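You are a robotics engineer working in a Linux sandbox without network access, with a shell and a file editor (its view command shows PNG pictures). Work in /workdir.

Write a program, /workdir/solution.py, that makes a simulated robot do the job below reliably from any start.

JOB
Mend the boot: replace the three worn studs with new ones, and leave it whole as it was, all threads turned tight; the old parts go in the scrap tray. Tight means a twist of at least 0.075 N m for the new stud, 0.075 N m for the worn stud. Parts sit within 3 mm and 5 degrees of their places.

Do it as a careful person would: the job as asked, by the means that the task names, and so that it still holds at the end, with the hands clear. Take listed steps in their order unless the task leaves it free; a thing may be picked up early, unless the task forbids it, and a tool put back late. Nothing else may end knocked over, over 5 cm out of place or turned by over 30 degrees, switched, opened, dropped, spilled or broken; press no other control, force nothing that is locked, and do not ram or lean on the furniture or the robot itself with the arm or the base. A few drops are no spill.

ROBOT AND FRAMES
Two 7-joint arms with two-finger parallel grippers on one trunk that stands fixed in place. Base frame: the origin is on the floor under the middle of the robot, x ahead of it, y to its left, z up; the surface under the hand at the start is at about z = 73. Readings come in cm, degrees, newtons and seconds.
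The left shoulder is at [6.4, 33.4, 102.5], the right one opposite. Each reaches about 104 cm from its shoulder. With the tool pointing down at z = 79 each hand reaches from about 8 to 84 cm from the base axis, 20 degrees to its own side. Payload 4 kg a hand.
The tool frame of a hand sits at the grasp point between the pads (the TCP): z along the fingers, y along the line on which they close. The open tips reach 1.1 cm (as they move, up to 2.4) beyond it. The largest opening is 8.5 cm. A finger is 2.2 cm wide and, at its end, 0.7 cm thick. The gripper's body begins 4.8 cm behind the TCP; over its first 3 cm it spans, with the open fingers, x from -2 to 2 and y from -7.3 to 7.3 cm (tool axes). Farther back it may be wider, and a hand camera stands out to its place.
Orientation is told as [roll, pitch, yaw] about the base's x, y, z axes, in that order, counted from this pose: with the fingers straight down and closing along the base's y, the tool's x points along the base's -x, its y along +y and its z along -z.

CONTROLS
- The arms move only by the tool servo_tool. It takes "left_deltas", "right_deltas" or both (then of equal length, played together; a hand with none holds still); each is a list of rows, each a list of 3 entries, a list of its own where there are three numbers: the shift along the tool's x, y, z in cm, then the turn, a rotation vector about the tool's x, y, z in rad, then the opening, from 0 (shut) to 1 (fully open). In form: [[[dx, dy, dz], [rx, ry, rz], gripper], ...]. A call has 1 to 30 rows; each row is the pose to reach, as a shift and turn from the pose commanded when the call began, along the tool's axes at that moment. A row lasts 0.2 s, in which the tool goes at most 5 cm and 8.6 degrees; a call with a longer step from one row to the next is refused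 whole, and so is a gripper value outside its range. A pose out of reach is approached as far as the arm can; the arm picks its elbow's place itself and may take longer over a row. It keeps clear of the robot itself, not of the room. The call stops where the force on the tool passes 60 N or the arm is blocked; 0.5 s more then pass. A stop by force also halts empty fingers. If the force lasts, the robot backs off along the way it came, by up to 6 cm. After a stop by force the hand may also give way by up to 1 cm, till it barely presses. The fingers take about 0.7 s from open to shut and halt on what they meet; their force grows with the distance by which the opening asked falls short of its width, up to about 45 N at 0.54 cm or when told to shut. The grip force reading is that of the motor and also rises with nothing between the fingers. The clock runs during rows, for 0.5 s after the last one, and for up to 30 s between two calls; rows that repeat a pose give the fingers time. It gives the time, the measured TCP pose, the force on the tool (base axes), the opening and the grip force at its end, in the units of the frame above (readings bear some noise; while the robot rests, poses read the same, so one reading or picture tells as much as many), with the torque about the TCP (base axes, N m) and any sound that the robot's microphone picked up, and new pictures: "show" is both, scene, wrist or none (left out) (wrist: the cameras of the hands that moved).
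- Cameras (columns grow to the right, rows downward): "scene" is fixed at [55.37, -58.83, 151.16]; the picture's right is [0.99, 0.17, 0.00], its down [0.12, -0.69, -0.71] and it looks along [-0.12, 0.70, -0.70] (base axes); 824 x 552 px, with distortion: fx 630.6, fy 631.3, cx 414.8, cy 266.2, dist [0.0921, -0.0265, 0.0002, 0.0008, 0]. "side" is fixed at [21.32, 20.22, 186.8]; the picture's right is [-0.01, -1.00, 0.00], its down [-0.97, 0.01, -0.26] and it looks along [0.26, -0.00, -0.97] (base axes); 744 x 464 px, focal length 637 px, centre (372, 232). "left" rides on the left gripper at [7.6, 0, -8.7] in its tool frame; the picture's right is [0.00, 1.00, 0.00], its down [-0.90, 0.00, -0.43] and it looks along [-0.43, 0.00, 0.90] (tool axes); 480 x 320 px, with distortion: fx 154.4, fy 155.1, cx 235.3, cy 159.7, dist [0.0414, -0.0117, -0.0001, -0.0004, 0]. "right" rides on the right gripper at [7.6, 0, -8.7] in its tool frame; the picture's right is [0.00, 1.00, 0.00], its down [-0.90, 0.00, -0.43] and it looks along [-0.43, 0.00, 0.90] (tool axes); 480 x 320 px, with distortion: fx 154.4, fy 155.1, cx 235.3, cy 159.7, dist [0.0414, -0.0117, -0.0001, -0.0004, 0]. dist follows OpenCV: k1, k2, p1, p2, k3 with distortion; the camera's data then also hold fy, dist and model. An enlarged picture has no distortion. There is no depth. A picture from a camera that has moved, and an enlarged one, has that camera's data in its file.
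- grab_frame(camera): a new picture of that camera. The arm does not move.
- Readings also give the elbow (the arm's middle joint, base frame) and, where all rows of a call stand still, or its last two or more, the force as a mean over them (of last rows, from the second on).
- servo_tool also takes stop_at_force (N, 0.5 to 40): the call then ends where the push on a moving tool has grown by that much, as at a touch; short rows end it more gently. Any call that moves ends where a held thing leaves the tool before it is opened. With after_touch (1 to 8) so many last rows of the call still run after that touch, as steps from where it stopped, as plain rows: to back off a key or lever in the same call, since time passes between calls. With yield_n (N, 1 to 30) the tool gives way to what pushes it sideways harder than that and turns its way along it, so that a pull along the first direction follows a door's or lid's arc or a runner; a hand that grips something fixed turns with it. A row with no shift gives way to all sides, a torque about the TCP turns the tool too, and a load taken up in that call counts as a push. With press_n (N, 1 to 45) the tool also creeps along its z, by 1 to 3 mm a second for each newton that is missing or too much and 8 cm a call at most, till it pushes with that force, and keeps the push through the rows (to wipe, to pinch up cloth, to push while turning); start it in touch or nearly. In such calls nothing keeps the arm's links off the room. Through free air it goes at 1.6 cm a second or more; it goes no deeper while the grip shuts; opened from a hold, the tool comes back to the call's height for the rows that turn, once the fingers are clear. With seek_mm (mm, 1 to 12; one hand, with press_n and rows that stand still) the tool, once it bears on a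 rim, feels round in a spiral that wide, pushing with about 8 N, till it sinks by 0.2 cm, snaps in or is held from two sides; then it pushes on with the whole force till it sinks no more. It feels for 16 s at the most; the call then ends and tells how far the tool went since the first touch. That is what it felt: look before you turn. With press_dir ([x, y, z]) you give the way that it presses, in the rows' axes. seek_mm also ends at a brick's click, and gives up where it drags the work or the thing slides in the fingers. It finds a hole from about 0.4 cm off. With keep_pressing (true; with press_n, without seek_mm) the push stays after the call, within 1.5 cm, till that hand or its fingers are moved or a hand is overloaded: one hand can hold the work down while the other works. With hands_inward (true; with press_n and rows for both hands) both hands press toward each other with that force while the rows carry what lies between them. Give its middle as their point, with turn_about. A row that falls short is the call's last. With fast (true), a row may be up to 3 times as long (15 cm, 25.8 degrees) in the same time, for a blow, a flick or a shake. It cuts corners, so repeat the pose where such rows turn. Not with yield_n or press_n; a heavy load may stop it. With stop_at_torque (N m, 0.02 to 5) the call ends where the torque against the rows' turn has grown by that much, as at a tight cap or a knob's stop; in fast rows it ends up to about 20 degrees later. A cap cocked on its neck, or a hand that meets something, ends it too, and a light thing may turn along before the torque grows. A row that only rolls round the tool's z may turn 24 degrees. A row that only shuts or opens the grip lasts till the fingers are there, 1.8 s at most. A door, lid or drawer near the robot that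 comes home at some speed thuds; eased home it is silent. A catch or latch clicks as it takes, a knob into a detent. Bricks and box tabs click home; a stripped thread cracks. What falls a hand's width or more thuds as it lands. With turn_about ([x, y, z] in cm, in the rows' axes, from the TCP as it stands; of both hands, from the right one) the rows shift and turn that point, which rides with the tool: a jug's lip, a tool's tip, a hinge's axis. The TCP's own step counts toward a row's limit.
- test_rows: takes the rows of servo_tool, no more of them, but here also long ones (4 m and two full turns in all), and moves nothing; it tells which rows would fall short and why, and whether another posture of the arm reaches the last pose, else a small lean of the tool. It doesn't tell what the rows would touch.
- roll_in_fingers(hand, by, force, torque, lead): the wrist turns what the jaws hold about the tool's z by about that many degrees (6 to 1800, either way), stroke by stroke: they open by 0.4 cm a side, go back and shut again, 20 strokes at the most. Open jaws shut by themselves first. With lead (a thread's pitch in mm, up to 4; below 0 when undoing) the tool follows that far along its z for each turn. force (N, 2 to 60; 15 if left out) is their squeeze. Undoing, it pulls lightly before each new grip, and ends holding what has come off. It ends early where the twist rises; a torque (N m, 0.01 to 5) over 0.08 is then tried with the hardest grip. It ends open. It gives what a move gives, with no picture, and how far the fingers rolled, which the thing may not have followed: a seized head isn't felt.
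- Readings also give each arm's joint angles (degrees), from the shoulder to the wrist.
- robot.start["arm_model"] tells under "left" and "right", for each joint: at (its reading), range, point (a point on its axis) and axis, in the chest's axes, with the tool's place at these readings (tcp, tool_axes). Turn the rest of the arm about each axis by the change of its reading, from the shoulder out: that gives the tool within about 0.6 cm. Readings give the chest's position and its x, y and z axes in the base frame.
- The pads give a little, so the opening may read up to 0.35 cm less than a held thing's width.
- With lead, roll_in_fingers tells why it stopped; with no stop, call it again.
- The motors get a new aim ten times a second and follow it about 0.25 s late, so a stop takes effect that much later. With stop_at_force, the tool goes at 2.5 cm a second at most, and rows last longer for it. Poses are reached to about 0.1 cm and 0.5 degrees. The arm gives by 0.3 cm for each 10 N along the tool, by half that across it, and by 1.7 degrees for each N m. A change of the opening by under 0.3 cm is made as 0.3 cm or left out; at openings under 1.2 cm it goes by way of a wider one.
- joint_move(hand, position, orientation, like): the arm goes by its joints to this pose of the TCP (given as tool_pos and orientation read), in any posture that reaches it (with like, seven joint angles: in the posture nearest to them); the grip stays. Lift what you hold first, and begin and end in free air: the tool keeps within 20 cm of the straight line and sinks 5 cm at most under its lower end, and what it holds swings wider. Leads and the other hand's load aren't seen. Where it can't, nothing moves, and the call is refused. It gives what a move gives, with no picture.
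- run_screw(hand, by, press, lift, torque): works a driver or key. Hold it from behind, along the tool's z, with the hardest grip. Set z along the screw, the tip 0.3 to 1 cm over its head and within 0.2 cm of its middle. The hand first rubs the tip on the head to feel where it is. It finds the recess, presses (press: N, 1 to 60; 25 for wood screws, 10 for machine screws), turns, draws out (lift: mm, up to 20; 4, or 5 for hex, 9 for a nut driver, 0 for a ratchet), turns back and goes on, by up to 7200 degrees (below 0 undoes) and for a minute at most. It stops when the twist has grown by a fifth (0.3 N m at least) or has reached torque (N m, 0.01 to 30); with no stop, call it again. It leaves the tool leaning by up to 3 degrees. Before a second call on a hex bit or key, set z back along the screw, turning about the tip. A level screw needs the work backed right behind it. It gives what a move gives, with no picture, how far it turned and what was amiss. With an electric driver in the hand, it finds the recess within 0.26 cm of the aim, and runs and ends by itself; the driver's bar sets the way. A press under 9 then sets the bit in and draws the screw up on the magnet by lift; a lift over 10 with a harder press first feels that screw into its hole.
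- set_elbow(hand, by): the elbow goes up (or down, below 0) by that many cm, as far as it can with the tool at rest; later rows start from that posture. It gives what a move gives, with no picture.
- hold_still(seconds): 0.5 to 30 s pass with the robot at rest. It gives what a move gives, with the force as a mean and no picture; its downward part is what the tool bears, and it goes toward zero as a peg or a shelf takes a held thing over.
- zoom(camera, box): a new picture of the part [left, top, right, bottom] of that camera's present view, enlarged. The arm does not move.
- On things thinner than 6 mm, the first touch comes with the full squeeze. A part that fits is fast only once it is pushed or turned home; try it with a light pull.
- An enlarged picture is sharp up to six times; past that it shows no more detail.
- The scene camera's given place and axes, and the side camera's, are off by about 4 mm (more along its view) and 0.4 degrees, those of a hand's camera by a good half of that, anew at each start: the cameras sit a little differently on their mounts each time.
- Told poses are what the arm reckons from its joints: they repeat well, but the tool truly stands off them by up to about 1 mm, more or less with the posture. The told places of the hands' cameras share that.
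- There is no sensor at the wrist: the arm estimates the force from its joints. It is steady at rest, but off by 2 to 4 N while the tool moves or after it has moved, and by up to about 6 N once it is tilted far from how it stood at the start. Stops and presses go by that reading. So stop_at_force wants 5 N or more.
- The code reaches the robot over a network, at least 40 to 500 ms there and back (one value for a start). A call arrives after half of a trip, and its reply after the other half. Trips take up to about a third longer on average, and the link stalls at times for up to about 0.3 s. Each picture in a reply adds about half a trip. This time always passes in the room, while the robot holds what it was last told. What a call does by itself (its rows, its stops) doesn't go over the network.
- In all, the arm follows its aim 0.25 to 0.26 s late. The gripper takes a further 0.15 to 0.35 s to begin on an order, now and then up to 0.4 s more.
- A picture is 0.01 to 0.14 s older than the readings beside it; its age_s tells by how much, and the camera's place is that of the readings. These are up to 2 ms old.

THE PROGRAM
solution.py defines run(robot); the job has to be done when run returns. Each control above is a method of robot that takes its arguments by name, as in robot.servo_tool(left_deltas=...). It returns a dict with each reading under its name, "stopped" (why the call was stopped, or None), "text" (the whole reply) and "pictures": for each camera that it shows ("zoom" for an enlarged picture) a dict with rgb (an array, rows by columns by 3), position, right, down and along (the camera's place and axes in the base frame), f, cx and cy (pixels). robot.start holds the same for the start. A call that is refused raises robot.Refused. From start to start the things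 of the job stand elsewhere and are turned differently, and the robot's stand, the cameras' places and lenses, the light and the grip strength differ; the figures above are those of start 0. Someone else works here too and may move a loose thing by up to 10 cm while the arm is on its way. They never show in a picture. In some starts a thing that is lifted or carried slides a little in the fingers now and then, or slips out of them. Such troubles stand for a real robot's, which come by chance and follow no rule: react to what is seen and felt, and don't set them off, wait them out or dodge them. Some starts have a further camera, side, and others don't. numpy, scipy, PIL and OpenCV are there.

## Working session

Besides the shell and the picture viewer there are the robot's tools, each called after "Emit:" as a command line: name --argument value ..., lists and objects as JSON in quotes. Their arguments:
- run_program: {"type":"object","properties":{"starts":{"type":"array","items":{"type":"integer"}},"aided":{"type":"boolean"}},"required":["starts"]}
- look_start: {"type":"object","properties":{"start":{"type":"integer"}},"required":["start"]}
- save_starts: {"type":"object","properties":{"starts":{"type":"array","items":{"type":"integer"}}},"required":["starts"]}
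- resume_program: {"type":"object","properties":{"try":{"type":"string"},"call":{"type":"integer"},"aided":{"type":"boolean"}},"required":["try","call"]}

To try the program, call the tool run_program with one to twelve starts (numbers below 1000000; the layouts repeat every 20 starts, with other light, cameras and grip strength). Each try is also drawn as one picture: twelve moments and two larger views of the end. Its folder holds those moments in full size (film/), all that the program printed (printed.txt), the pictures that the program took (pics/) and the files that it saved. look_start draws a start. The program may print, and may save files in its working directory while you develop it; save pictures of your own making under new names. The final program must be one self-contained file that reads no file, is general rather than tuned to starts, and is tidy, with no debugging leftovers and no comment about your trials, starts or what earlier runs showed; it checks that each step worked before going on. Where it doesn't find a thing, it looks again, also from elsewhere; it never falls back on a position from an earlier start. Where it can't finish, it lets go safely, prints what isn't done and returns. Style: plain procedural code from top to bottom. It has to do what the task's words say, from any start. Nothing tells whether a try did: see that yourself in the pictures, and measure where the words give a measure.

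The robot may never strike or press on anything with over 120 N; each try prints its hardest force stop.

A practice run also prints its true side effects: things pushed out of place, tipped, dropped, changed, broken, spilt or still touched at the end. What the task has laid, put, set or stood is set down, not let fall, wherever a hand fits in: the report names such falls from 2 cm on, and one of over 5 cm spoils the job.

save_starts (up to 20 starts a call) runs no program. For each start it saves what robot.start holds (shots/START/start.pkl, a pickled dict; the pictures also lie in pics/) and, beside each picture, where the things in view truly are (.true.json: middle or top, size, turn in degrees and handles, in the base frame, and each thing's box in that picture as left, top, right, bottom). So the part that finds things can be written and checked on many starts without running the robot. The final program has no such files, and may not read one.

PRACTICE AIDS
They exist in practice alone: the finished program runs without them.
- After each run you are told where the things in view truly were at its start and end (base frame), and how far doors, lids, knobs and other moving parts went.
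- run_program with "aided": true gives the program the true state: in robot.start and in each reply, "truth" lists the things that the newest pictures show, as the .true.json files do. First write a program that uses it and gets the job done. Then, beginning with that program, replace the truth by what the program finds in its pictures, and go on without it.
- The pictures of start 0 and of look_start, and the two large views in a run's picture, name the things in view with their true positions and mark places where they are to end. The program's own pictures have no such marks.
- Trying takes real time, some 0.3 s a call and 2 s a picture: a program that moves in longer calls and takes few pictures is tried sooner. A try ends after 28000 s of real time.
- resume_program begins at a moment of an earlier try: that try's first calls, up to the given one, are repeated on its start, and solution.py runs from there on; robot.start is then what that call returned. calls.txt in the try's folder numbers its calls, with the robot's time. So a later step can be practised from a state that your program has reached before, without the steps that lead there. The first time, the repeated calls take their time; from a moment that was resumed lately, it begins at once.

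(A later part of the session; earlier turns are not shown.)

View /workdir/v/scene1.png

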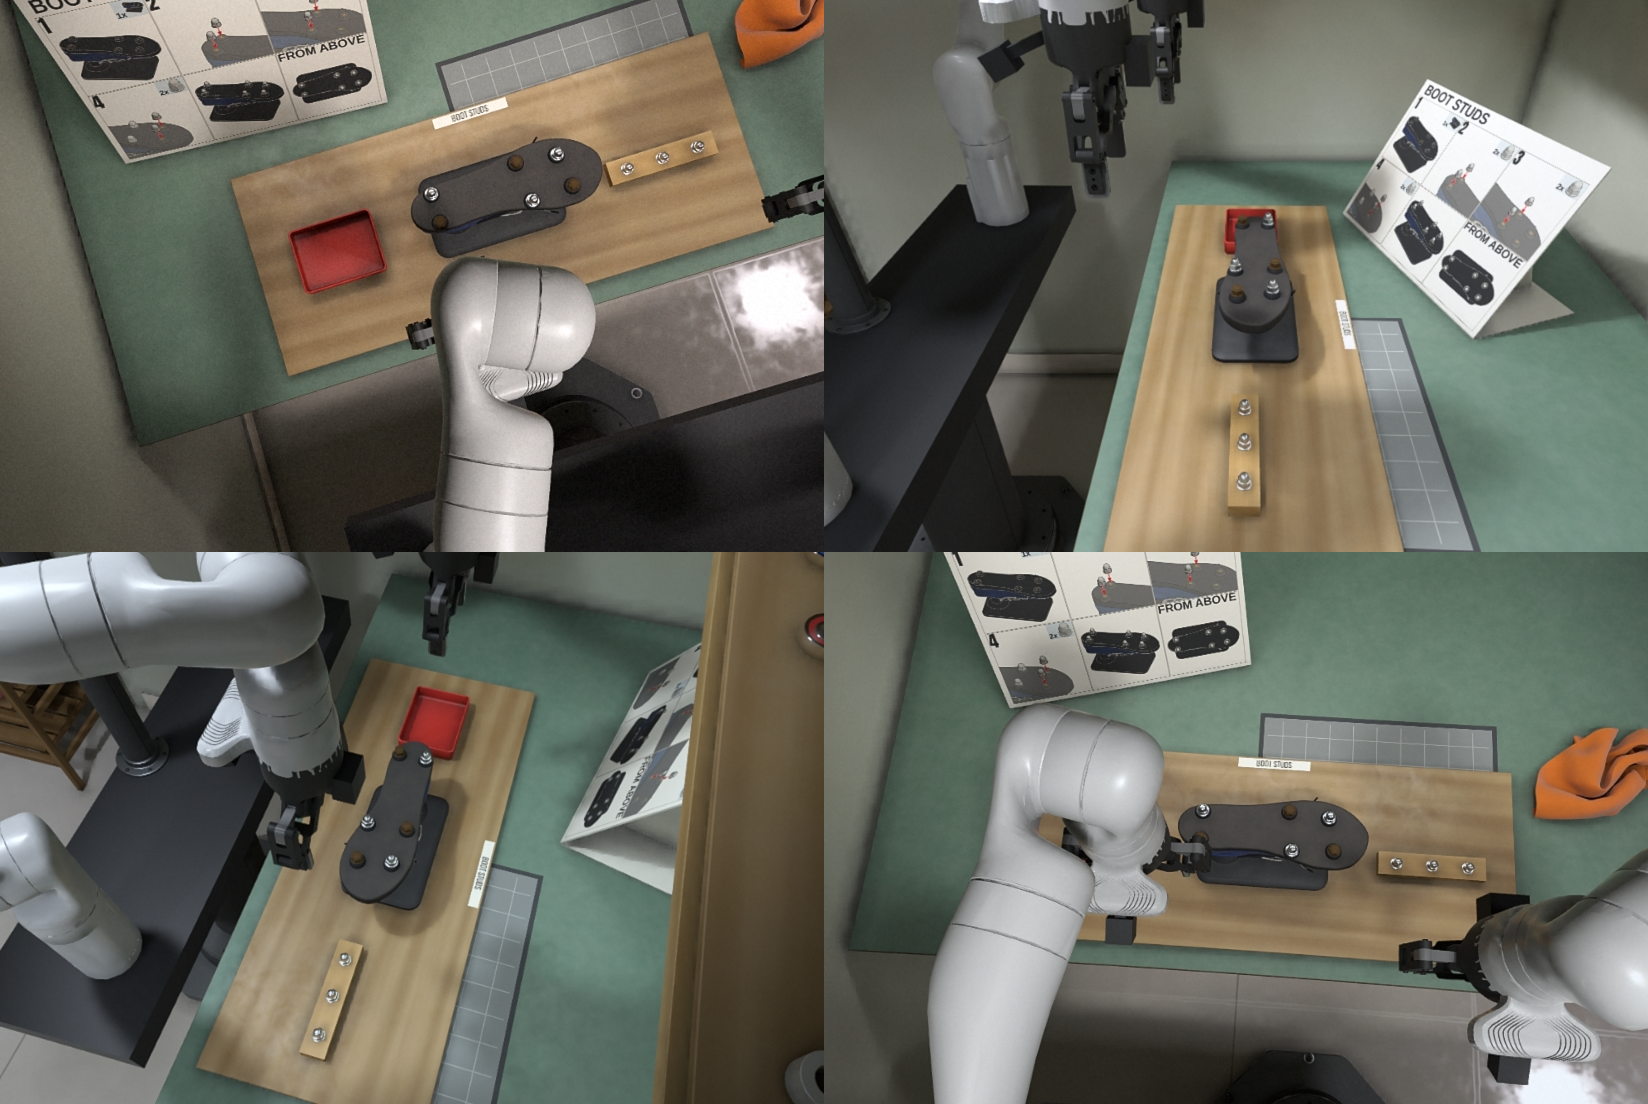

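```bash
cd /workdir; cat > dev/base.py <<'E'
import numpy as np, cv2, pickle
from scipy.spatial.transform import Rotation as Rot
DOWN = np.diag([-1.0, 1.0, -1.0])
S = {}
def note(r):
    S['r'] = r
    return r
def axes(rpy):
    return Rot.from_euler('xyz', rpy, degrees=True).as_matrix() @ DOWN
def pose(h):
    return np.array(S['r'][h+'_tool_pos'], float), axes(S['r'][h+'_orientation'])
def move(robot, h, p, rpy=None, gap=None, step=3.0, settle=1, **kw):
    p0, R0 = pose(h)
    R = R0 if rpy is None else axes(rpy)
    if gap is not None: S[h] = gap/8.5
    d = R0.T @ (np.array(p, float)-p0)
    w = Rot.from_matrix(R0.T @ R).as_rotvec()
    n = int(min(30-settle, max(1, np.ceil(np.linalg.norm(d)/step), np.ceil(np.degrees(np.linalg.norm(w))/8))))
    rows = [[(d*min(1,(i+1)/n)).tolist(), (w*min(1,(i+1)/n)).tolist(), S.get(h,1.0)] for i in range(n+settle)]
    return note(robot.servo_tool(**{h+'_deltas': rows}, **kw))
def brief(h, tag=''):
    r = S['r']
    print(tag, 't', r['time_s'], r[h+'_tool_pos'], r[h+'_orientation'], 'F', r[h+'_force'], 'M', r[h+'_moment'], 'gap', r[h+'_finger_gap'], r[h+'_grip_force'], 'j7', r[h+'_joint angles'][6], 'stop', r['stopped'])
def project(c, P):
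    q = np.array(P, float)-c['position']
    x, y, z = q@c['right'], q@c['down'], q@c['along']
    x, y = x/z, y/z
    k = c.get('dist')
    if k is not None:
        r2 = x*x+y*y; g = 1+k[0]*r2+k[1]*r2*r2
        x, y = x*g, y*g
    return np.array([c['cx']+c['f']*x, c['cy']+c.get('fy', c['f'])*y])
def camera(h):
    p, R = pose(h)
    c = dict(S['cam'+h]); c.update(position=p+R@[7.6,0,-8.7], right=R@[0,1,0], down=R@[-0.902,0,-0.431], along=R@[-0.431,0,0.902])
    return c
def zoom_at(robot, h, P, w=80):
    u, v = project(camera(h), P)
    hh = w*2/3
    u = np.clip(u, w/2, 480-w/2); v = np.clip(v, hh/2, 320-hh/2)
    r = robot.zoom(camera=h, box=[int(u-w/2), int(v-hh/2), int(u+w/2), int(v+hh/2)])
    return r['pictures']['zoom']
def init(robot):
    note(robot.start)
    for h in ('left','right'):
        S['cam'+h] = dict(f=154.4,fy=155.1,cx=235.3,cy=159.7,dist=[0.0414,-0.0117])
def truth(name):
    t = S['truth']
    return sorted([np.array(x['centre']) for x in t if x['name']==name], key=lambda c: c[1])
E
cat dev/base.py > solution.py; cat >> solution.py <<'E'
def run(robot):
    init(robot)
    S['truth'] = robot.start['truth']
    print(type(S['truth']), list(robot.start))
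    worn, new = truth('worn stud'), truth('new stud')
    r = robot.zoom(camera='left', box=[180,160,380,300]); print(r['text']); print({k:(v if k!='rgb' else v.shape) for k,v in r['pictures']['zoom'].items()})
    move(robot,'left',[55,40,108],[0,-35,0]); brief('left')
    z=zoom_at(robot,'left',[79,43,86],200)
    move(robot,'left',[48,36,108],[0,0,0])
    move(robot,'right',worn[0]+[0,0,15],[0,0,0], show='wrist'); brief('right')
    zoom_at(robot,'right',worn[0]+[2,6,0],240)
    move(robot,'right',worn[0]+[0,0,4],[0,0,0], show='wrist'); brief('right')
    z=zoom_at(robot,'right',worn[0]); print({k:(v if k!='rgb' else v.shape) for k,v in z.items()})
    zoom_at(robot,'right',new[3])
    zoom_at(robot,'right',new[4])
    move(robot,'right',new[1]+[0,0,16],[0,0,0])
    move(robot,'right',new[1]+[0,0,4],[0,0,0], show='wrist'); brief('right')
    zoom_at(robot,'right',new[1])
    zoom_at(robot,'right',new[1]+[0,20,3],200)
    print(S['r']['text'])
    move(robot,'right',new[1]+[0,0,26],[0,0,0])
E
```

```text
(no output)
```

Emit:
run_program --starts '[0]' --aided true

```text
start 0: the program ran to its end; ended at 18 s after 15 calls; force stops 0; side effects: none; picture: runs/002_start0/film.png
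truly, at the start (base frame, cm): new stud middle [50.3, -10.9, 76.5], turned -90.0 degrees; new stud middle [53.9, 19.5, 87.1], turned -90.0 degrees; new stud middle [48.8, 6.3, 87.1], turned -90.0 degrees; new stud middle [50.3, -16.4, 76.5], turned -90.0 degrees; new stud middle [50.3, -21.9, 76.5], turned -90.0 degrees; new stud middle [54.0, 1.1, 87.1], turned -90.0 degrees; worn stud middle [49.7, 19.5, 86.8], turned -90.0 degrees; worn stud middle [54.6, 6.9, 86.8], turned -90.0 degrees; worn stud middle [49.2, 0.3, 86.8], turned -90.0 degrees; scrap top [51.3, 35.1, 74.5], turned -90.0 degrees; scrap tray middle [51.3, 35.1, 75.5], turned -90.0 degrees; football boot middle [51.8, 9.1, 80.3], turned -90.0 degrees; boot stud leaflet middle [79.5, 43.0, 86.3], turned -89.0 degrees; boot studs job board middle [51.3, 9.1, 74.4], turned -90.0 degrees
truly, at the end (base frame, cm): new stud middle [50.3, -10.9, 76.5], turned -90.0 degrees; new stud middle [53.9, 19.5, 87.1], turned -90.0 degrees; new stud middle [48.8, 6.3, 87.1], turned -90.0 degrees; new stud middle [50.3, -16.4, 76.5], turned -90.0 degrees; new stud middle [50.3, -21.9, 76.5], turned -90.0 degrees; new stud middle [54.0, 1.1, 87.1], turned -90.0 degrees; worn stud middle [49.7, 19.5, 86.8], turned -90.0 degrees; worn stud middle [54.6, 6.9, 86.8], turned -90.0 degrees; worn stud middle [49.2, 0.3, 86.8], turned -90.0 degrees; scrap top [51.3, 35.1, 74.5], turned -90.0 degrees; scrap tray middle [51.3, 35.1, 75.5], turned -90.0 degrees; football boot middle [51.8, 9.1, 80.3], turned -90.0 degrees; boot studs job board middle [51.3, 9.1, 74.4], turned -90.0 degrees; boot stud leaflet middle [79.5, 43.0, 86.3], turned -89.0 degrees; duster middle [68.3, -45.0, 74.7], its own corners [[75.1, -54.9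, 73.1], [66.6, -53.3, 75.2], [61.7, -33.5, 73.1], [75.6, -46.8, 74.9]], 33% lying open
<class 'list'> ['stopped', 'text', 'time_s', 'left_tool_pos', 'left_orientation', 'left_force', 'left_moment', 'left_finger_gap', 'left_grip_force', 'left_joint angles', 'left_elbow', 'right_tool_pos', 'right_orientation', 'right_force', 'right_moment', 'right_finger_gap', 'right_grip_force', 'right_joint angles', 'right_elbow', 'chest position', 'chest axes', 'truth', 'pictures', 'arm_model']
2.36 times; it has an f, cx and cy of its own
{'position': array([ 40.44,  32.54, 119.66]), 'right': array([9.e-04, 1.e+00, 8.e-04]), 'down': array([ 0.902 , -0.0012,  0.4318]), 'along': array([ 4.318e-01,  3.000e-04, -9.020e-01]), 'f': 364.0, 'cx': 138.4, 'cy': -0.9, 'age_s': 0.052, 'rgb': (320, 480, 3)}
 t 2.4 [55.03, 39.98, 108.0] [0.1, -34.8, 0.1] F [-0.2, -0.7, -1.3] M [-0.07, -0.24, 0.08] gap 8.53 0.0 j7 -149.9 stop None
 t 7.0 [49.2, 0.32, 101.76] [-0.1, 0.0, 0.0] F [-0.7, -2.1, 0.3] M [0.32, -0.04, 0.03] gap 8.53 0.1 j7 141.2 stop None
 t 9.1 [49.17, 0.3, 90.76] [0.0, 0.0, 0.0] F [0.4, -1.2, 2.1] M [0.13, 0.07, 0.05] gap 8.53 0.0 j7 141.1 stop None
{'position': array([41.56,  0.26, 99.51]), 'right': array([ 4.e-04,  1.e+00, -2.e-04]), 'down': array([ 9.024e-01, -4.000e-04,  4.310e-01]), 'along': array([ 4.310e-01, -4.000e-04, -9.024e-01]), 'f': 929.2, 'cx': 241.4, 'cy': 71.4, 'age_s': 0.049, 'rgb': (320, 480, 3)}
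 t 14.2 [50.26, -16.39, 80.51] [0.0, 0.0, 0.0] F [-0.6, -0.6, 2.0] M [0.0, -0.22, 0.08] gap 8.53 0.0 j7 158.0 stop None
time_s: 14.2
left_tool_pos: [47.97, 36.0, 108.03]
left_orientation: [0.1, -0.2, -0.2]
left_force: [-0.6, -0.3, -0.7]
left_moment: [0.03, -0.01, -0.06]
left_finger_gap: 8.53
left_grip_force: 0.1
left_joint angles: [37.9, 21.0, 61.6, 84.2, -18.4, 85.4, -156.4]
left_elbow: [18.79, 24.1, 141.61]
right_tool_pos: [50.26, -16.39, 80.51]
right_orientation: [0.0, 0.0, 0.0]
right_force: [-0.6, -0.6, 2.0]
right_moment: [0.0, -0.22, 0.08]
right_finger_gap: 8.53
right_grip_force: 0.0
right_joint angles: [19.3, 39.2, -1.8, 99.6, 1.8, 41.2, 158.0]
right_elbow: [31.29, -24.71, 135.11]
right joints allow a turn about the tool's z of: [360.0, -70.0]
chest position: [-0.01, -0.01, 102.49]
chest axes: [[1.0, 0.0, 0.0], [0.0, 1.0, 0.0], [0.0, 0.0, 1.0]]
```

```bash
cd /workdir; ls runs/002_start0 runs/002_start0/pics; cat runs/002_start0/calls.txt | cut -c1-200; cat > dev/mont.py <<'E'
import sys,cv2,numpy as np,glob
# mont.py out cols scale files...
out,cols,sc=sys.argv[1],int(sys.argv[2]),float(sys.argv[3])
fs=sys.argv[4:]
W,H=int(480*sc),int(320*sc)
ims=[]
for f in fs:
    im=cv2.resize(cv2.imread(f),(W,H),interpolation=cv2.INTER_AREA if sc<1 else cv2.INTER_CUBIC)
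    cv2.putText(im,f.split('/')[1][:12]+' '+f.split('/')[-1][:-4] if f.count('/')>1 else f,(3,12),0,0.4,(0,255,255),1)
    ims.append(im)
while len(ims)%cols: ims.append(np.zeros((H,W,3),np.uint8))
cv2.imwrite(out,np.vstack([np.hstack(ims[i:i+cols]) for i in range(0,len(ims),cols)]))
E
python3 dev/mont.py v/m.png 3 1 runs/002_start0/pics/*zoom*.png runs/002_start0/pics/00[1-9]*right*.png runs/002_start0/pics/01*right*.png
```

```text
runs/002_start0:
calls.txt
film
film.png
pics
printed.txt
solution.py

runs/002_start0/pics:
000_left.json
000_left.png
000_right.json
000_right.png
000_scene.json
000_scene.png
000_side.json
000_side.png
001_zoom.json
001_zoom.png
003_zoom.json
003_zoom.png
005_right.json
005_right.png
007_zoom.json
007_zoom.png
008_right.json
008_right.png
009_zoom.json
009_zoom.png
010_zoom.json
010_zoom.png
011_zoom.json
011_zoom.png
014_right.json
014_right.png
015_zoom.json
015_zoom.png
016_zoom.json
016_zoom.png
1 0.4 s zoom
2 2.4 s servo_tool
3 2.6 s zoom
4 4.7 s servo_tool
5 7.0 s servo_tool
6 7.3 s zoom
7 9.1 s servo_tool
8 9.4 s zoom
9 9.7 s zoom
10 10.1 s zoom
11 12.3 s servo_tool
12 14.2 s servo_tool
13 14.5 s zoom
14 14.8 s zoom
15 17.4 s servo_tool
```

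View /workdir/v/m.png

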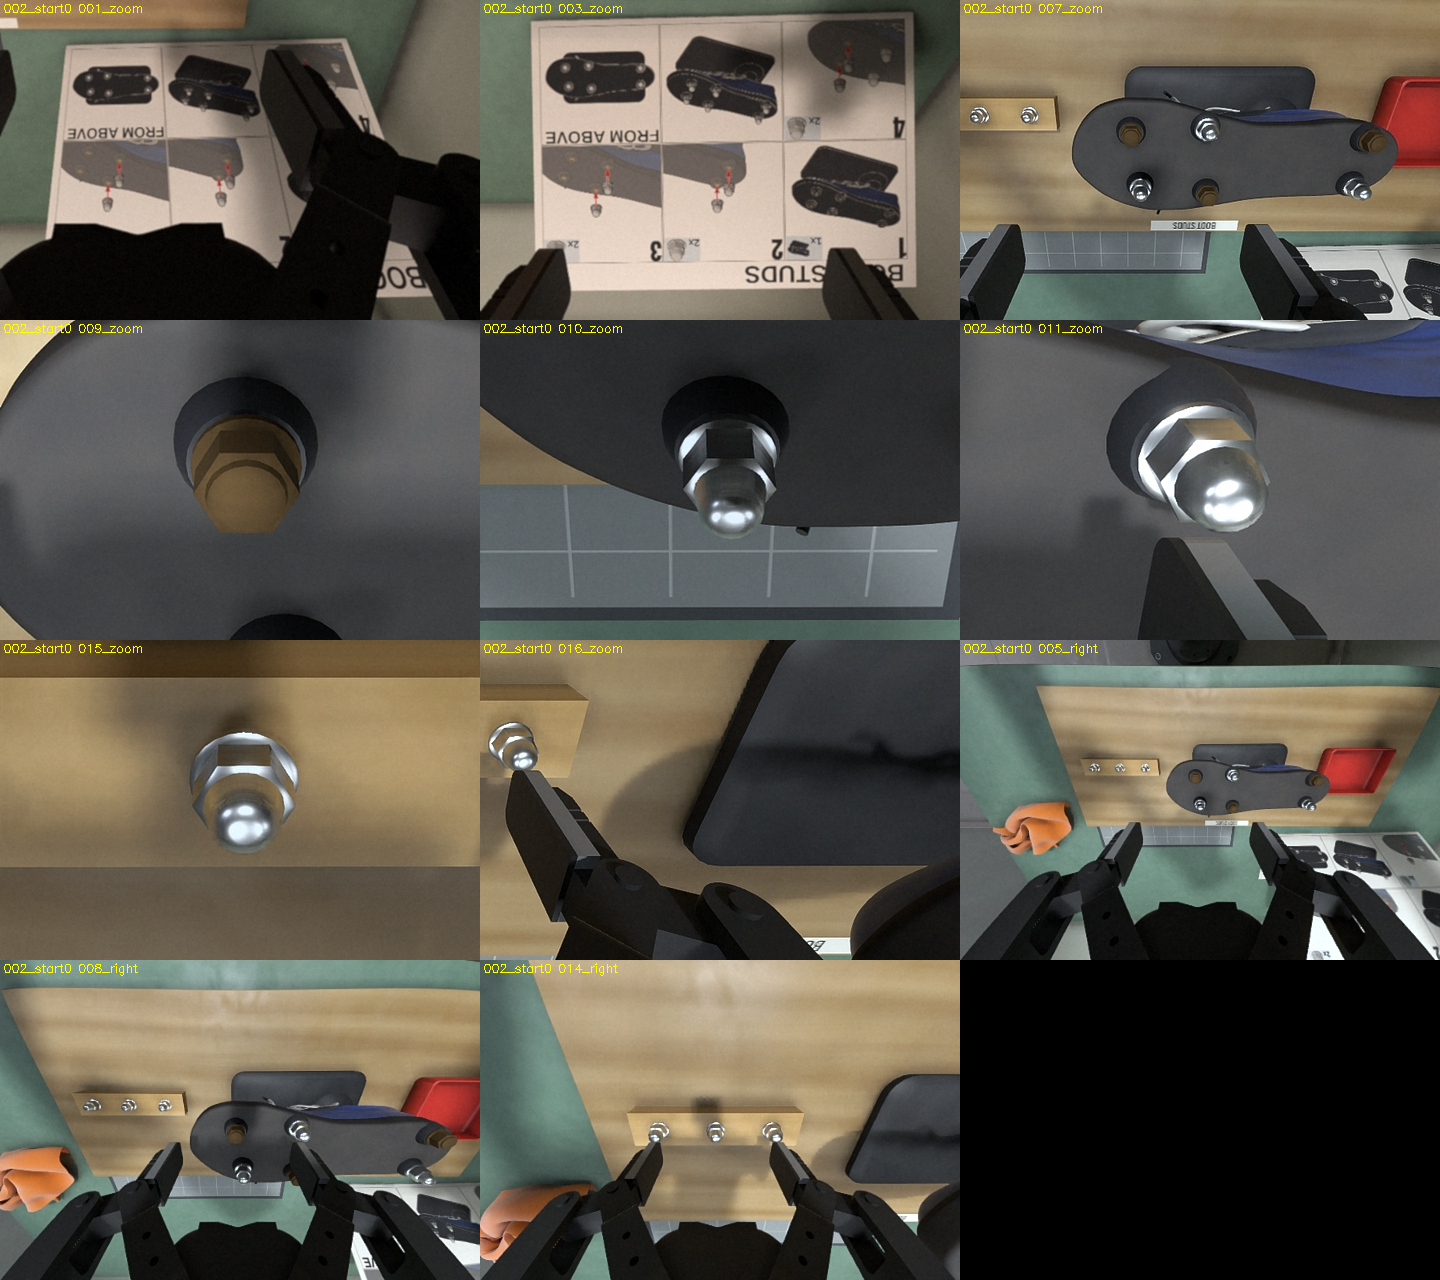

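```bash
cd /workdir; cat >> dev/base.py <<'E'
def tr(r=None):
    r = r or S['r']
    if r.get('truth'):
        print('   truth', [(t['name'][:4], t['centre'], t['yaw'], t['tilt']) for t in r['truth'] if t['name'] in ('new stud','worn stud','football boot')])
def extra(r):
    print('   |', [l for l in r['text'].split('\n') if not l.startswith(('left_','right_','chest','time_s'))], {k:v for k,v in r.items() if not k.startswith(('left_','right_','chest','time_s','text','truth','pictures'))})
def grip(robot, h, gap, n=1, **kw):
    S[h] = gap/8.5
    return note(robot.servo_tool(**{h+'_deltas': [[[0,0,0],[0,0,0],S[h]]]*n}, **kw))
E
cat dev/base.py > solution.py; cat >> solution.py <<'E'
def run(robot):
    init(robot)
    S['truth'] = robot.start['truth']
    worn, new = truth('worn stud'), truth('new stud')
    h='right'
    w=worn[0]
    move(robot,'left',[48,42,108],[0,0,0])
    move(robot,h,[w[0],w[1],94],[0,0,0],gap=3.0); brief(h)
    move(robot,h,[w[0],w[1],89.1],[0,0,0],stop_at_force=8); brief(h)
    zoom_at(robot,h,w)
    grip(robot,h,0,3); brief(h,'grip0')
    zoom_at(robot,h,w)
    grip(robot,h,2.8,2); brief(h)
    move(robot,h,[w[0],w[1],89.1],[0,0,30]); brief(h)
    grip(robot,h,0,3); brief(h,'grip30')
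    z=zoom_at(robot,h,w)
    for k in range(5):
        r=note(robot.roll_in_fingers(hand=h,by=-360,force=30,lead=-1.0)); brief(h,'roll'); extra(r)
        r=robot.grab_frame(camera='side'); tr(r)
        zoom_at(robot,h,w)
        if r is not None and S['r'][h+'_finger_gap']<1.9: break
    S[h]=0
    move(robot,h,pose(h)[0]+[0,0,3],stop_at_force=8); brief(h,'lift'); extra(S['r'])
    zoom_at(robot,h,w)
    zoom_at(robot,h,w+[0,0,3])
    r=robot.grab_frame(camera='scene'); tr(r)
E
```

```text
(no output)
```

Emit:
run_program --starts '[0]' --aided true

```text
start 0: the program ran to its end; ended at 218 s after 29 calls; force stops 0; side effects: none; picture: runs/003_start0/film.png
truly, at the start (base frame, cm): new stud middle [50.3, -10.9, 76.5], turned -90.0 degrees; new stud middle [53.9, 19.5, 87.1], turned -90.0 degrees; new stud middle [48.8, 6.3, 87.1], turned -90.0 degrees; new stud middle [50.3, -16.4, 76.5], turned -90.0 degrees; new stud middle [50.3, -21.9, 76.5], turned -90.0 degrees; new stud middle [54.0, 1.1, 87.1], turned -90.0 degrees; worn stud middle [49.7, 19.5, 86.8], turned -90.0 degrees; worn stud middle [54.6, 6.9, 86.8], turned -90.0 degrees; worn stud middle [49.2, 0.3, 86.8], turned -90.0 degrees; scrap top [51.3, 35.1, 74.5], turned -90.0 degrees; scrap tray middle [51.3, 35.1, 75.5], turned -90.0 degrees; football boot middle [51.8, 9.1, 80.3], turned -90.0 degrees; boot stud leaflet middle [79.5, 43.0, 86.3], turned -89.0 degrees; boot studs job board middle [51.3, 9.1, 74.4], turned -90.0 degrees
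truly, at the end (base frame, cm): new stud middle [50.3, -10.9, 76.5], turned -90.0 degrees; new stud middle [53.9, 19.5, 87.1], turned -90.0 degrees; new stud middle [48.8, 6.3, 87.1], turned -90.0 degrees; new stud middle [50.3, -16.4, 76.5], turned -90.0 degrees; new stud middle [50.3, -21.9, 76.5], turned -90.0 degrees; new stud middle [54.0, 1.1, 87.1], turned -90.0 degrees; worn stud middle [49.7, 19.5, 86.8], turned -90.0 degrees; worn stud middle [54.6, 6.9, 86.8], turned -90.0 degrees; worn stud middle [49.2, 0.3, 87.2], turned -91.0 degrees; scrap top [51.3, 35.1, 74.5], turned -90.0 degrees; football boot middle [51.8, 9.1, 80.3], turned -90.0 degrees; boot studs job board middle [51.3, 9.1, 74.4], turned -90.0 degrees; scrap tray middle [51.3, 35.1, 75.5], turned -90.0 degrees; boot stud leaflet middle [79.5, 43.0, 86.3], turned -89.0 degrees
0.1 j7 147.1 stop None
   | ['fingers rolled: -360.0', 'strokes: 3'] {'stopped': None, 'fingers rolled': -360.0, 'strokes': 3}
   truth [('new ', [50.3, -10.9, 76.5], -90.0, 0), ('new ', [53.9, 19.5, 87.1], -90.0, 0), ('new ', [48.8, 6.3, 87.1], -90.0, 0), ('new ', [50.3, -16.4, 76.5], -90.0, 0), ('new ', [50.3, -21.9, 76.5], -90.0, 0), ('new ', [54.0, 1.1, 87.1], -90.0, 0), ('worn', [49.7, 19.5, 86.8], -90.0, 0), ('worn', [54.6, 6.9, 86.8], -90.0, 0), ('worn', [49.2, 0.3, 87.1], -90.0, 0), ('foot', [51.8, 9.1, 80.3], -90.0, 0)]
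roll t 175.7 [49.28, 0.33, 89.39] [-0.1, 0.3, 29.3] F [0.3, -1.5, 1.4] M [0.3, 0.08, 0.02] gap 2.21 0.0 j7 146.5 stop None
   | ['fingers rolled: -360.0', 'strokes: 3'] {'stopped': None, 'fingers rolled': -360.0, 'strokes': 3}
   truth [('new ', [50.3, -10.9, 76.5], -90.0, 0), ('new ', [53.9, 19.5, 87.1], -90.0, 0), ('new ', [48.8, 6.3, 87.1], -90.0, 0), ('new ', [50.3, -16.4, 76.5], -90.0, 0), ('new ', [50.3, -21.9, 76.5], -90.0, 0), ('new ', [54.0, 1.1, 87.1], -90.0, 0), ('worn', [49.7, 19.5, 86.8], -90.0, 0), ('worn', [54.6, 6.9, 86.8], -90.0, 0), ('worn', [49.2, 0.3, 87.1], -91.0, 0), ('foot', [51.8, 9.1, 80.3], -90.0, 0)]
roll t 213.7 [49.22, 0.32, 89.52] [-0.2, 0.0, 29.2] F [-0.4, -1.3, 1.9] M [0.14, 0.17, 0.05] gap 2.21 0.0 j7 145.8 stop None
   | ['fingers rolled: -360.0', 'strokes: 3'] {'stopped': None, 'fingers rolled': -360.0, 'strokes': 3}
   truth [('new ', [50.3, -10.9, 76.5], -90.0, 0), ('new ', [53.9, 19.5, 87.1], -90.0, 0), ('new ', [48.8, 6.3, 87.1], -90.0, 0), ('new ', [50.3, -16.4, 76.5], -90.0, 0), ('new ', [50.3, -21.9, 76.5], -90.0, 0), ('new ', [54.0, 1.1, 87.1], -90.0, 0), ('worn', [49.7, 19.5, 86.8], -90.0, 0), ('worn', [54.6, 6.9, 86.8], -90.0, 0), ('worn', [49.2, 0.3, 87.2], -91.0, 0), ('foot', [51.8, 9.1, 80.3], -90.0, 0)]
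lift t 216.5 [49.21, 0.27, 92.57] [-0.2, 0.0, 29.2] F [-0.8, -1.7, -0.8] M [0.1, -0.07, -0.16] gap 0.0 36.3 j7 147.0 stop None
   | ["right joints allow a turn about the tool's z of: [360.0, -40.0]"] {'stopped': None, "right joints allow a turn about the tool's z of": [360.0, -40.0]}
   truth [('new ', [50.3, -10.9, 76.5], -90.0, 0), ('new ', [53.9, 19.5, 87.1], -90.0, 0), ('new ', [48.8, 6.3, 87.1], -90.0, 0), ('new ', [50.3, -16.4, 76.5], -90.0, 0), ('new ', [50.3, -21.9, 76.5], -90.0, 0), ('new ', [54.0, 1.1, 87.1], -90.0, 0), ('worn', [49.7, 19.5, 86.8], -90.0, 0), ('worn', [54.6, 6.9, 86.8], -90.0, 0), ('worn', [49.2, 0.3, 87.2], -91.0, 0), ('foot', [51.8, 9.1, 80.3], -90.0, 0)]
```

```bash
cd /workdir; grep -v truth runs/003_start0/printed.txt | head -14; python3 dev/mont.py v/m.png 4 0.7 runs/003_start0/pics/*zoom*.png
```

```text
 t 4.6 [49.16, 0.25, 93.97] [-0.2, 0.1, 0.0] F [-1.2, -1.7, 1.2] M [0.28, -0.13, -0.04] gap 2.99 0.1 j7 141.4 stop None
 t 7.5 [49.17, 0.34, 89.09] [-0.2, 0.1, 0.0] F [-1.1, -0.9, 2.0] M [0.06, -0.17, 0.07] gap 2.99 0.0 j7 140.9 stop None
grip0 t 9.5 [49.19, 0.3, 89.11] [0.3, 0.2, 0.0] F [-0.3, -1.1, 1.6] M [-0.09, 0.01, 0.06] gap 1.63 44.5 j7 141.2 stop None
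 t 11.3 [49.18, 0.3, 89.11] [0.3, 0.2, 0.0] F [-0.2, 0.3, 1.3] M [-0.06, 0.03, 0.06] gap 2.79 0.2 j7 141.2 stop None
 t 13.1 [49.21, 0.34, 89.12] [-0.1, -0.3, 29.8] F [-0.3, -0.8, 1.3] M [0.06, 0.2, -0.01] gap 2.79 0.1 j7 166.6 stop None
grip30 t 15.0 [49.24, 0.27, 89.12] [-0.2, -0.3, 29.8] F [0.0, -0.9, 1.5] M [0.0, 0.17, 0.01] gap 1.39 44.5 j7 166.6 stop None
roll t 61.0 [49.24, 0.31, 89.24] [0.1, -0.3, 29.3] F [0.8, -0.2, 0.2] M [0.1, 0.18, 0.09] gap 2.21 0.1 j7 152.3 stop None
   | ['fingers rolled: -360.0', 'strokes: 4'] {'stopped': None, 'fingers rolled': -360.0, 'strokes': 4}
roll t 99.5 [49.22, 0.28, 89.26] [0.3, 0.0, 29.3] F [-0.7, -1.2, 1.2] M [0.28, 0.03, 0.11] gap 2.21 0.0 j7 149.0 stop None
   | ['fingers rolled: -360.0', 'strokes: 3'] {'stopped': None, 'fingers rolled': -360.0, 'strokes': 3}
roll t 137.8 [49.24, 0.29, 89.31] [0.0, 0.1, 29.2] F [-0.8, -0.6, 0.5] M [0.24, -0.02, -0.02] gap 2.21 0.1 j7 147.1 stop None
   | ['fingers rolled: -360.0', 'strokes: 3'] {'stopped': None, 'fingers rolled': -360.0, 'strokes': 3}
roll t 175.7 [49.28, 0.33, 89.39] [-0.1, 0.3, 29.3] F [0.3, -1.5, 1.4] M [0.3, 0.08, 0.02] gap 2.21 0.0 j7 146.5 stop None
   | ['fingers rolled: -360.0', 'strokes: 3'] {'stopped': None, 'fingers rolled': -360.0, 'strokes': 3}
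```

View /workdir/v/m.png

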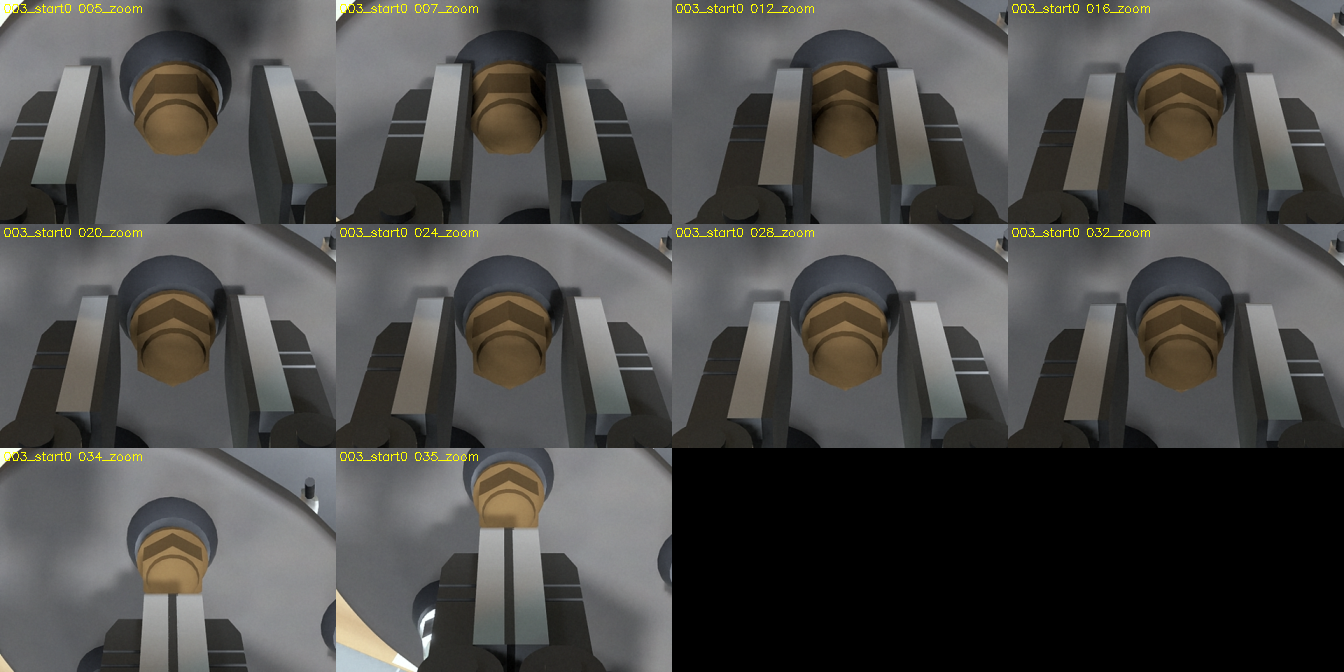

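```bash
cd /workdir; ls -la --time-style=full-iso runs/003_start0 | head; tail -9 runs/003_start0/calls.txt
cat >> dev/base.py <<'E'
def tr(r=None, near=None):
    r = r or S['r']
    if r.get('truth'):
        print('   truth', [(t['name'][:4], t['centre'], t['yaw'], t['tilt']) for t in r['truth'] if t['name'] in ('new stud','worn stud','football boot') and (near is None or np.hypot(*(np.array(t['centre'])-near)[:2])<2)])
E
cat dev/base.py > solution.py; cat >> solution.py <<'E'
def run(robot):
    init(robot)
    h='right'
    w=np.array([49.2,0.3,86.8])
    brief(h)
    for k in range(3):
        r=note(robot.roll_in_fingers(hand=h,by=-720,force=30,lead=-0.8)); brief(h,'roll'); extra(r)
        r=robot.grab_frame(camera=h); tr(r,w)
        zoom_at(robot,h,w)
        if r is not None and S['r'][h+'_finger_gap']<1.9: break
    grip(robot,h,0,3); brief(h)
    move(robot,h,pose(h)[0]+[0,0,3],stop_at_force=8); brief(h,'lift'); extra(S['r'])
    zoom_at(robot,h,w)
    zoom_at(robot,h,w+[0,0,3])
    r=robot.grab_frame(camera='scene'); tr(r,w)
    robot.zoom(camera='scene',box=[390,230,490,310])
E
```

```text
total 1240
drwxr-xr-x 4 agent agent    4096 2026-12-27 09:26:46.409400881 +0000 .
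drwxr-xr-x 4 agent agent    4096 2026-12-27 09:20:03.177418990 +0000 ..
-rw-r--r-- 1 agent agent     573 1970-01-01 00:00:00.000000000 +0000 calls.txt
drwxr-xr-x 2 agent agent    4096 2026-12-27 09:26:46.397400882 +0000 film
-rw-r--r-- 1 agent agent 1234275 1970-01-01 00:00:00.000000000 +0000 film.png
drwxr-xr-x 2 agent agent    4096 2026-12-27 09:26:18.866627331 +0000 pics
-rw-r--r-- 1 agent agent    4598 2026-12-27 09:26:18.889402117 +0000 printed.txt
-rw-r--r-- 1 agent agent    3794 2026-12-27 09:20:03.186546576 +0000 solution.py
21 175.9 s grab_frame
22 176.3 s zoom
23 213.7 s roll_in_fingers
24 213.9 s grab_frame
25 214.3 s zoom
26 216.5 s servo_tool
27 216.7 s zoom
28 217.0 s zoom
29 217.3 s grab_frame
```

Emit:
resume_program --try "003_start0" --call 23 --aided true

```text
start 0: the program ran to its end; ended at 239 s after 9 calls; force stops 0; side effects: stud worn4 is still touched; picture: runs/004_start0/film.png
truly, at the start (base frame, cm): new stud middle [50.3, -10.9, 76.5], turned -90.0 degrees; new stud middle [53.9, 19.5, 87.1], turned -90.0 degrees; new stud middle [48.8, 6.3, 87.1], turned -90.0 degrees; new stud middle [50.3, -16.4, 76.5], turned -90.0 degrees; new stud middle [50.3, -21.9, 76.5], turned -90.0 degrees; new stud middle [54.0, 1.1, 87.1], turned -90.0 degrees; worn stud middle [49.7, 19.5, 86.8], turned -90.0 degrees; worn stud middle [54.6, 6.9, 86.8], turned -90.0 degrees; worn stud middle [49.2, 0.3, 86.8], turned -90.0 degrees; scrap top [51.3, 35.1, 74.5], turned -90.0 degrees; scrap tray middle [51.3, 35.1, 75.5], turned -90.0 degrees; football boot middle [51.8, 9.1, 80.3], turned -90.0 degrees; boot stud leaflet middle [79.5, 43.0, 86.3], turned -89.0 degrees; boot studs job board middle [51.3, 9.1, 74.4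], turned -90.0 degrees
truly, at the end (base frame, cm): new stud middle [50.3, -10.9, 76.5], turned -90.0 degrees; new stud middle [53.9, 19.5, 87.1], turned -90.0 degrees; new stud middle [48.8, 6.3, 87.1], turned -90.0 degrees; new stud middle [50.3, -16.4, 76.5], turned -90.0 degrees; new stud middle [50.3, -21.9, 76.5], turned -90.0 degrees; new stud middle [54.0, 1.1, 87.1], turned -90.0 degrees; worn stud middle [49.7, 19.5, 86.8], turned -90.0 degrees; worn stud middle [54.6, 6.9, 86.8], turned -90.0 degrees; worn stud middle [49.2, 0.3, 90.7], turned 109.0 degrees; scrap top [51.3, 35.1, 74.5], turned -90.0 degrees; football boot middle [51.8, 9.1, 80.3], turned -90.0 degrees; boot studs job board middle [51.3, 9.1, 74.4], turned -90.0 degrees; scrap tray middle [51.3, 35.1, 75.5], turned -90.0 degrees; boot stud leaflet middle [79.5, 43.0, 86.3], turned -89.0 degrees
 t 213.7 [49.22, 0.31, 89.54] [-0.2, 0.0, 29.2] F [-0.4, -1.3, 1.9] M [0.14, 0.17, 0.05] gap 2.21 0.0 j7 145.8 stop None
roll t 233.3 [49.22, 0.31, 90.08] [-0.2, -0.2, 49.3] F [1.2, -0.7, -0.6] M [0.18, 0.28, -0.08] gap 1.39 44.9 j7 163.5 stop it has come off its thread and is still held
   | ['fingers rolled: -200.0', 'strokes: 2', 'stopped: it has come off its thread and is still held'] {'stopped': 'it has come off its thread and is still held', 'fingers rolled': -200.0, 'strokes': 2}
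   truth [('worn', [49.2, 0.3, 87.7], 109.0, 0)]
 t 235.3 [49.22, 0.31, 90.07] [-0.2, -0.2, 49.3] F [1.1, -0.9, -0.6] M [0.21, 0.27, -0.08] gap 1.39 45.0 j7 163.5 stop None
lift t 237.4 [49.24, 0.28, 93.11] [-0.2, -0.2, 49.3] F [0.0, -1.4, -0.6] M [0.24, 0.05, -0.06] gap 1.39 44.5 j7 164.9 stop None
   | ["right joints allow a turn about the tool's z of: [360.0, -20.0]"] {'stopped': None, "right joints allow a turn about the tool's z of": [360.0, -20.0]}
   truth [('worn', [49.2, 0.3, 90.7], 109.0, 0)]
```

```bash
cd /workdir; cat runs/004_start0/calls.txt | tail -10; python3 dev/mont.py v/m.png 2 1.2 runs/004_start0/pics/*zoom*.png; ls runs/004_start0/pics
```

```text
23 213.7 s roll_in_fingers
24 233.3 s roll_in_fingers
25 233.6 s grab_frame
26 233.9 s zoom
27 235.3 s servo_tool
28 237.4 s servo_tool
29 237.6 s zoom
30 237.9 s zoom
31 238.3 s grab_frame
32 238.6 s zoom
034_right.json
034_right.png
035_zoom.json
035_zoom.png
038_zoom.json
038_zoom.png
039_zoom.json
039_zoom.png
040_scene.json
040_scene.png
041_zoom.json
041_zoom.png
```

View /workdir/v/m.png

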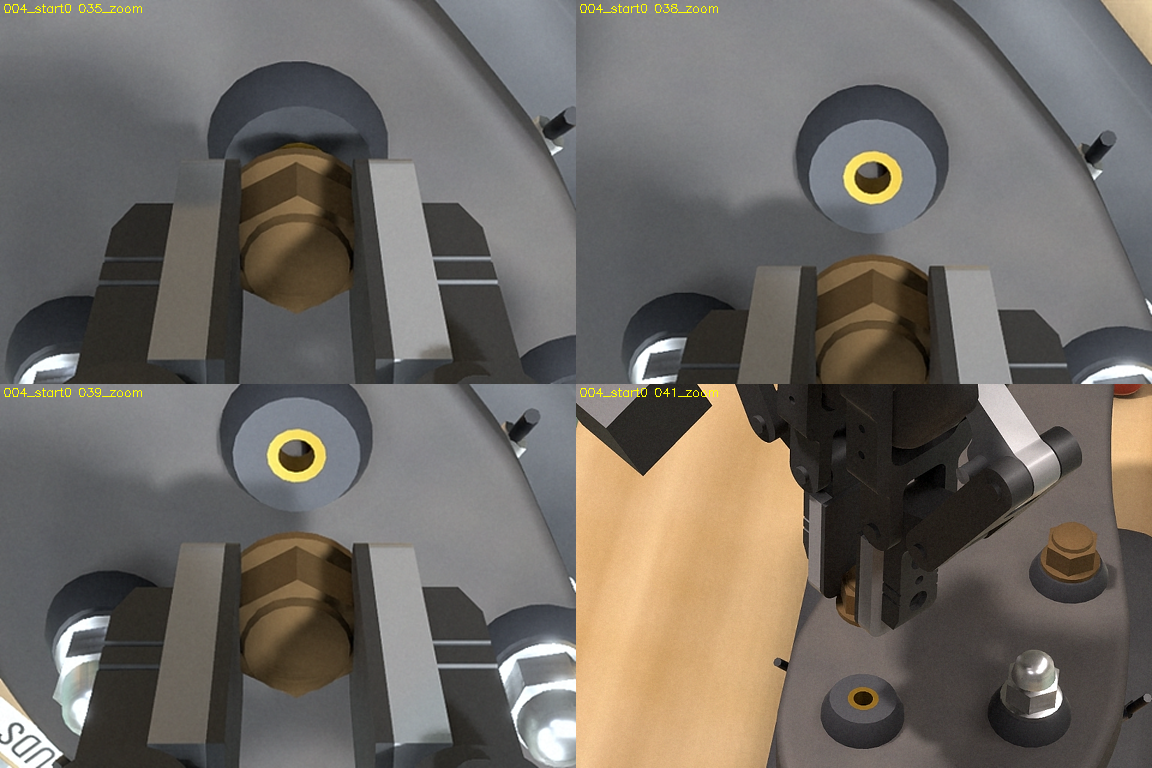

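```bash
cd /workdir; cat >> dev/base.py <<'E'
def turn(robot,h,deg,gap=None,**kw):
    if gap is not None: S[h]=gap/8.5
    n=int(np.ceil(abs(deg)/23.5))
    rows=[[[0,0,0],[0,0,np.radians(deg)*min(1,(i+1)/n)],S.get(h,1.0)] for i in range(n+1)]
    return note(robot.servo_tool(**{h+'_deltas':rows},**kw))
def stroke(robot,h,deg,pitch=0.08,back=True,**kw):
    n=int(np.ceil(abs(deg)/23.5)); a=np.radians(deg); dz=pitch*deg/360
    rows=[[[0,0,0],[0,0,0],0.0]]
    rows+=[[[0,0,dz*(i+1)/n],[0,0,a*(i+1)/n],0.0] for i in range(n)]
    S[h]=0
    if back:
        S[h]=2.3/8.5
        rows+=[[[0,0,dz],[0,0,a],0.0],[[0,0,dz],[0,0,a],S[h]]]
        rows+=[[[0,0,dz],[0,0,a*(1-(i+1)/n)],S[h]] for i in range(n)]
    return note(robot.servo_tool(**{h+'_deltas':rows},**kw))
def look(robot,h,w):
    tr(robot.grab_frame(camera=h),w)
E
cat dev/base.py > solution.py; cat >> solution.py <<'E'
def run(robot):
    init(robot)
    S['truth'] = robot.start['truth']
    worn, new = truth('worn stud'), truth('new stud')
    tray=truth('scrap tray')[0]
    h='left'
    w=worn[2]
    move(robot,'right',[40,-40,108],[0,0,-60])
    turn(robot,h,135); turn(robot,h,135); brief(h); extra(S['r'])
    move(robot,h,[w[0],w[1],94],[0,0,90],gap=2.6); brief(h)
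    turn(robot,h,60); brief(h); extra(S['r'])
    move(robot,h,[w[0],w[1],89.05],[0,0,30],stop_at_force=8); brief(h)
    for k in range(5):
        stroke(robot,h,-300); brief(h,'stroke'); 
        if k in (0,4): look(robot,h,w)
    for k in range(1):
        stroke(robot,h,-300,back=False); brief(h,'stroke'); look(robot,h,w)
        note(robot.servo_tool(left_deltas=[[[0,0,-0.25],[0,0,0],0]]*3)); brief(h,'pull')
        note(robot.servo_tool(left_deltas=[[[0,0,0.25],[0,0,0],0]]*3)); brief(h,'back')
        turn(robot,h,300,gap=2.3) if False else None
    r=note(robot.roll_in_fingers(hand=h,by=-720,force=30,lead=-0.8)); brief(h,'roll'); extra(r); look(robot,h,w)
    S[h]=0
    move(robot,h,pose(h)[0]+[0,0,4]); brief(h)
    y=S['r'][h+'_orientation'][2]
    if S['r'][h+'_joint angles'][6]<-60: turn(robot,h,90)
    move(robot,h,[tray[0],tray[1],93],[0,0,180]); brief(h)
    move(robot,h,[tray[0],tray[1],79],[0,0,180]); brief(h)
    move(robot,h,[tray[0],tray[1],76.5],[0,0,180],stop_at_force=6,step=0.3); brief(h,'tray'); extra(S['r'])
    zoom_at(robot,h,pose(h)[0]+[0,0,-2],160)
    grip(robot,h,3); look(robot,h,tray)
    move(robot,h,[tray[0],tray[1],95],[0,0,180]); brief(h)
    zoom_at(robot,h,tray,160)
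    n=new[2]
    move(robot,h,[n[0],n[1],95],[0,0,90]); brief(h)
    move(robot,h,[n[0],n[1],82],[0,0,90],stop_at_force=10); brief(h)
    zoom_at(robot,h,n)
    move(robot,h,[n[0],n[1],78.5],[0,0,90],stop_at_force=8); brief(h)
    grip(robot,h,0); brief(h,'grip'); zoom_at(robot,h,n)
    move(robot,h,[n[0],n[1],82],[0,0,90]); brief(h);zoom_at(robot,h,n)
    move(robot,h,[n[0],n[1],93],[0,0,90]); brief(h)
    move(robot,h,[w[0],w[1],93],[0,0,-70]); brief(h); zoom_at(robot,h,w)
    move(robot,h,[w[0],w[1],90.2],[0,0,-70]); brief(h); zoom_at(robot,h,w)
    move(robot,h,[w[0],w[1],88.8],[0,0,-70],stop_at_force=5,step=0.1); brief(h,'touch'); extra(S['r']); look(robot,h,w)
E
```

```text
(no output)
```

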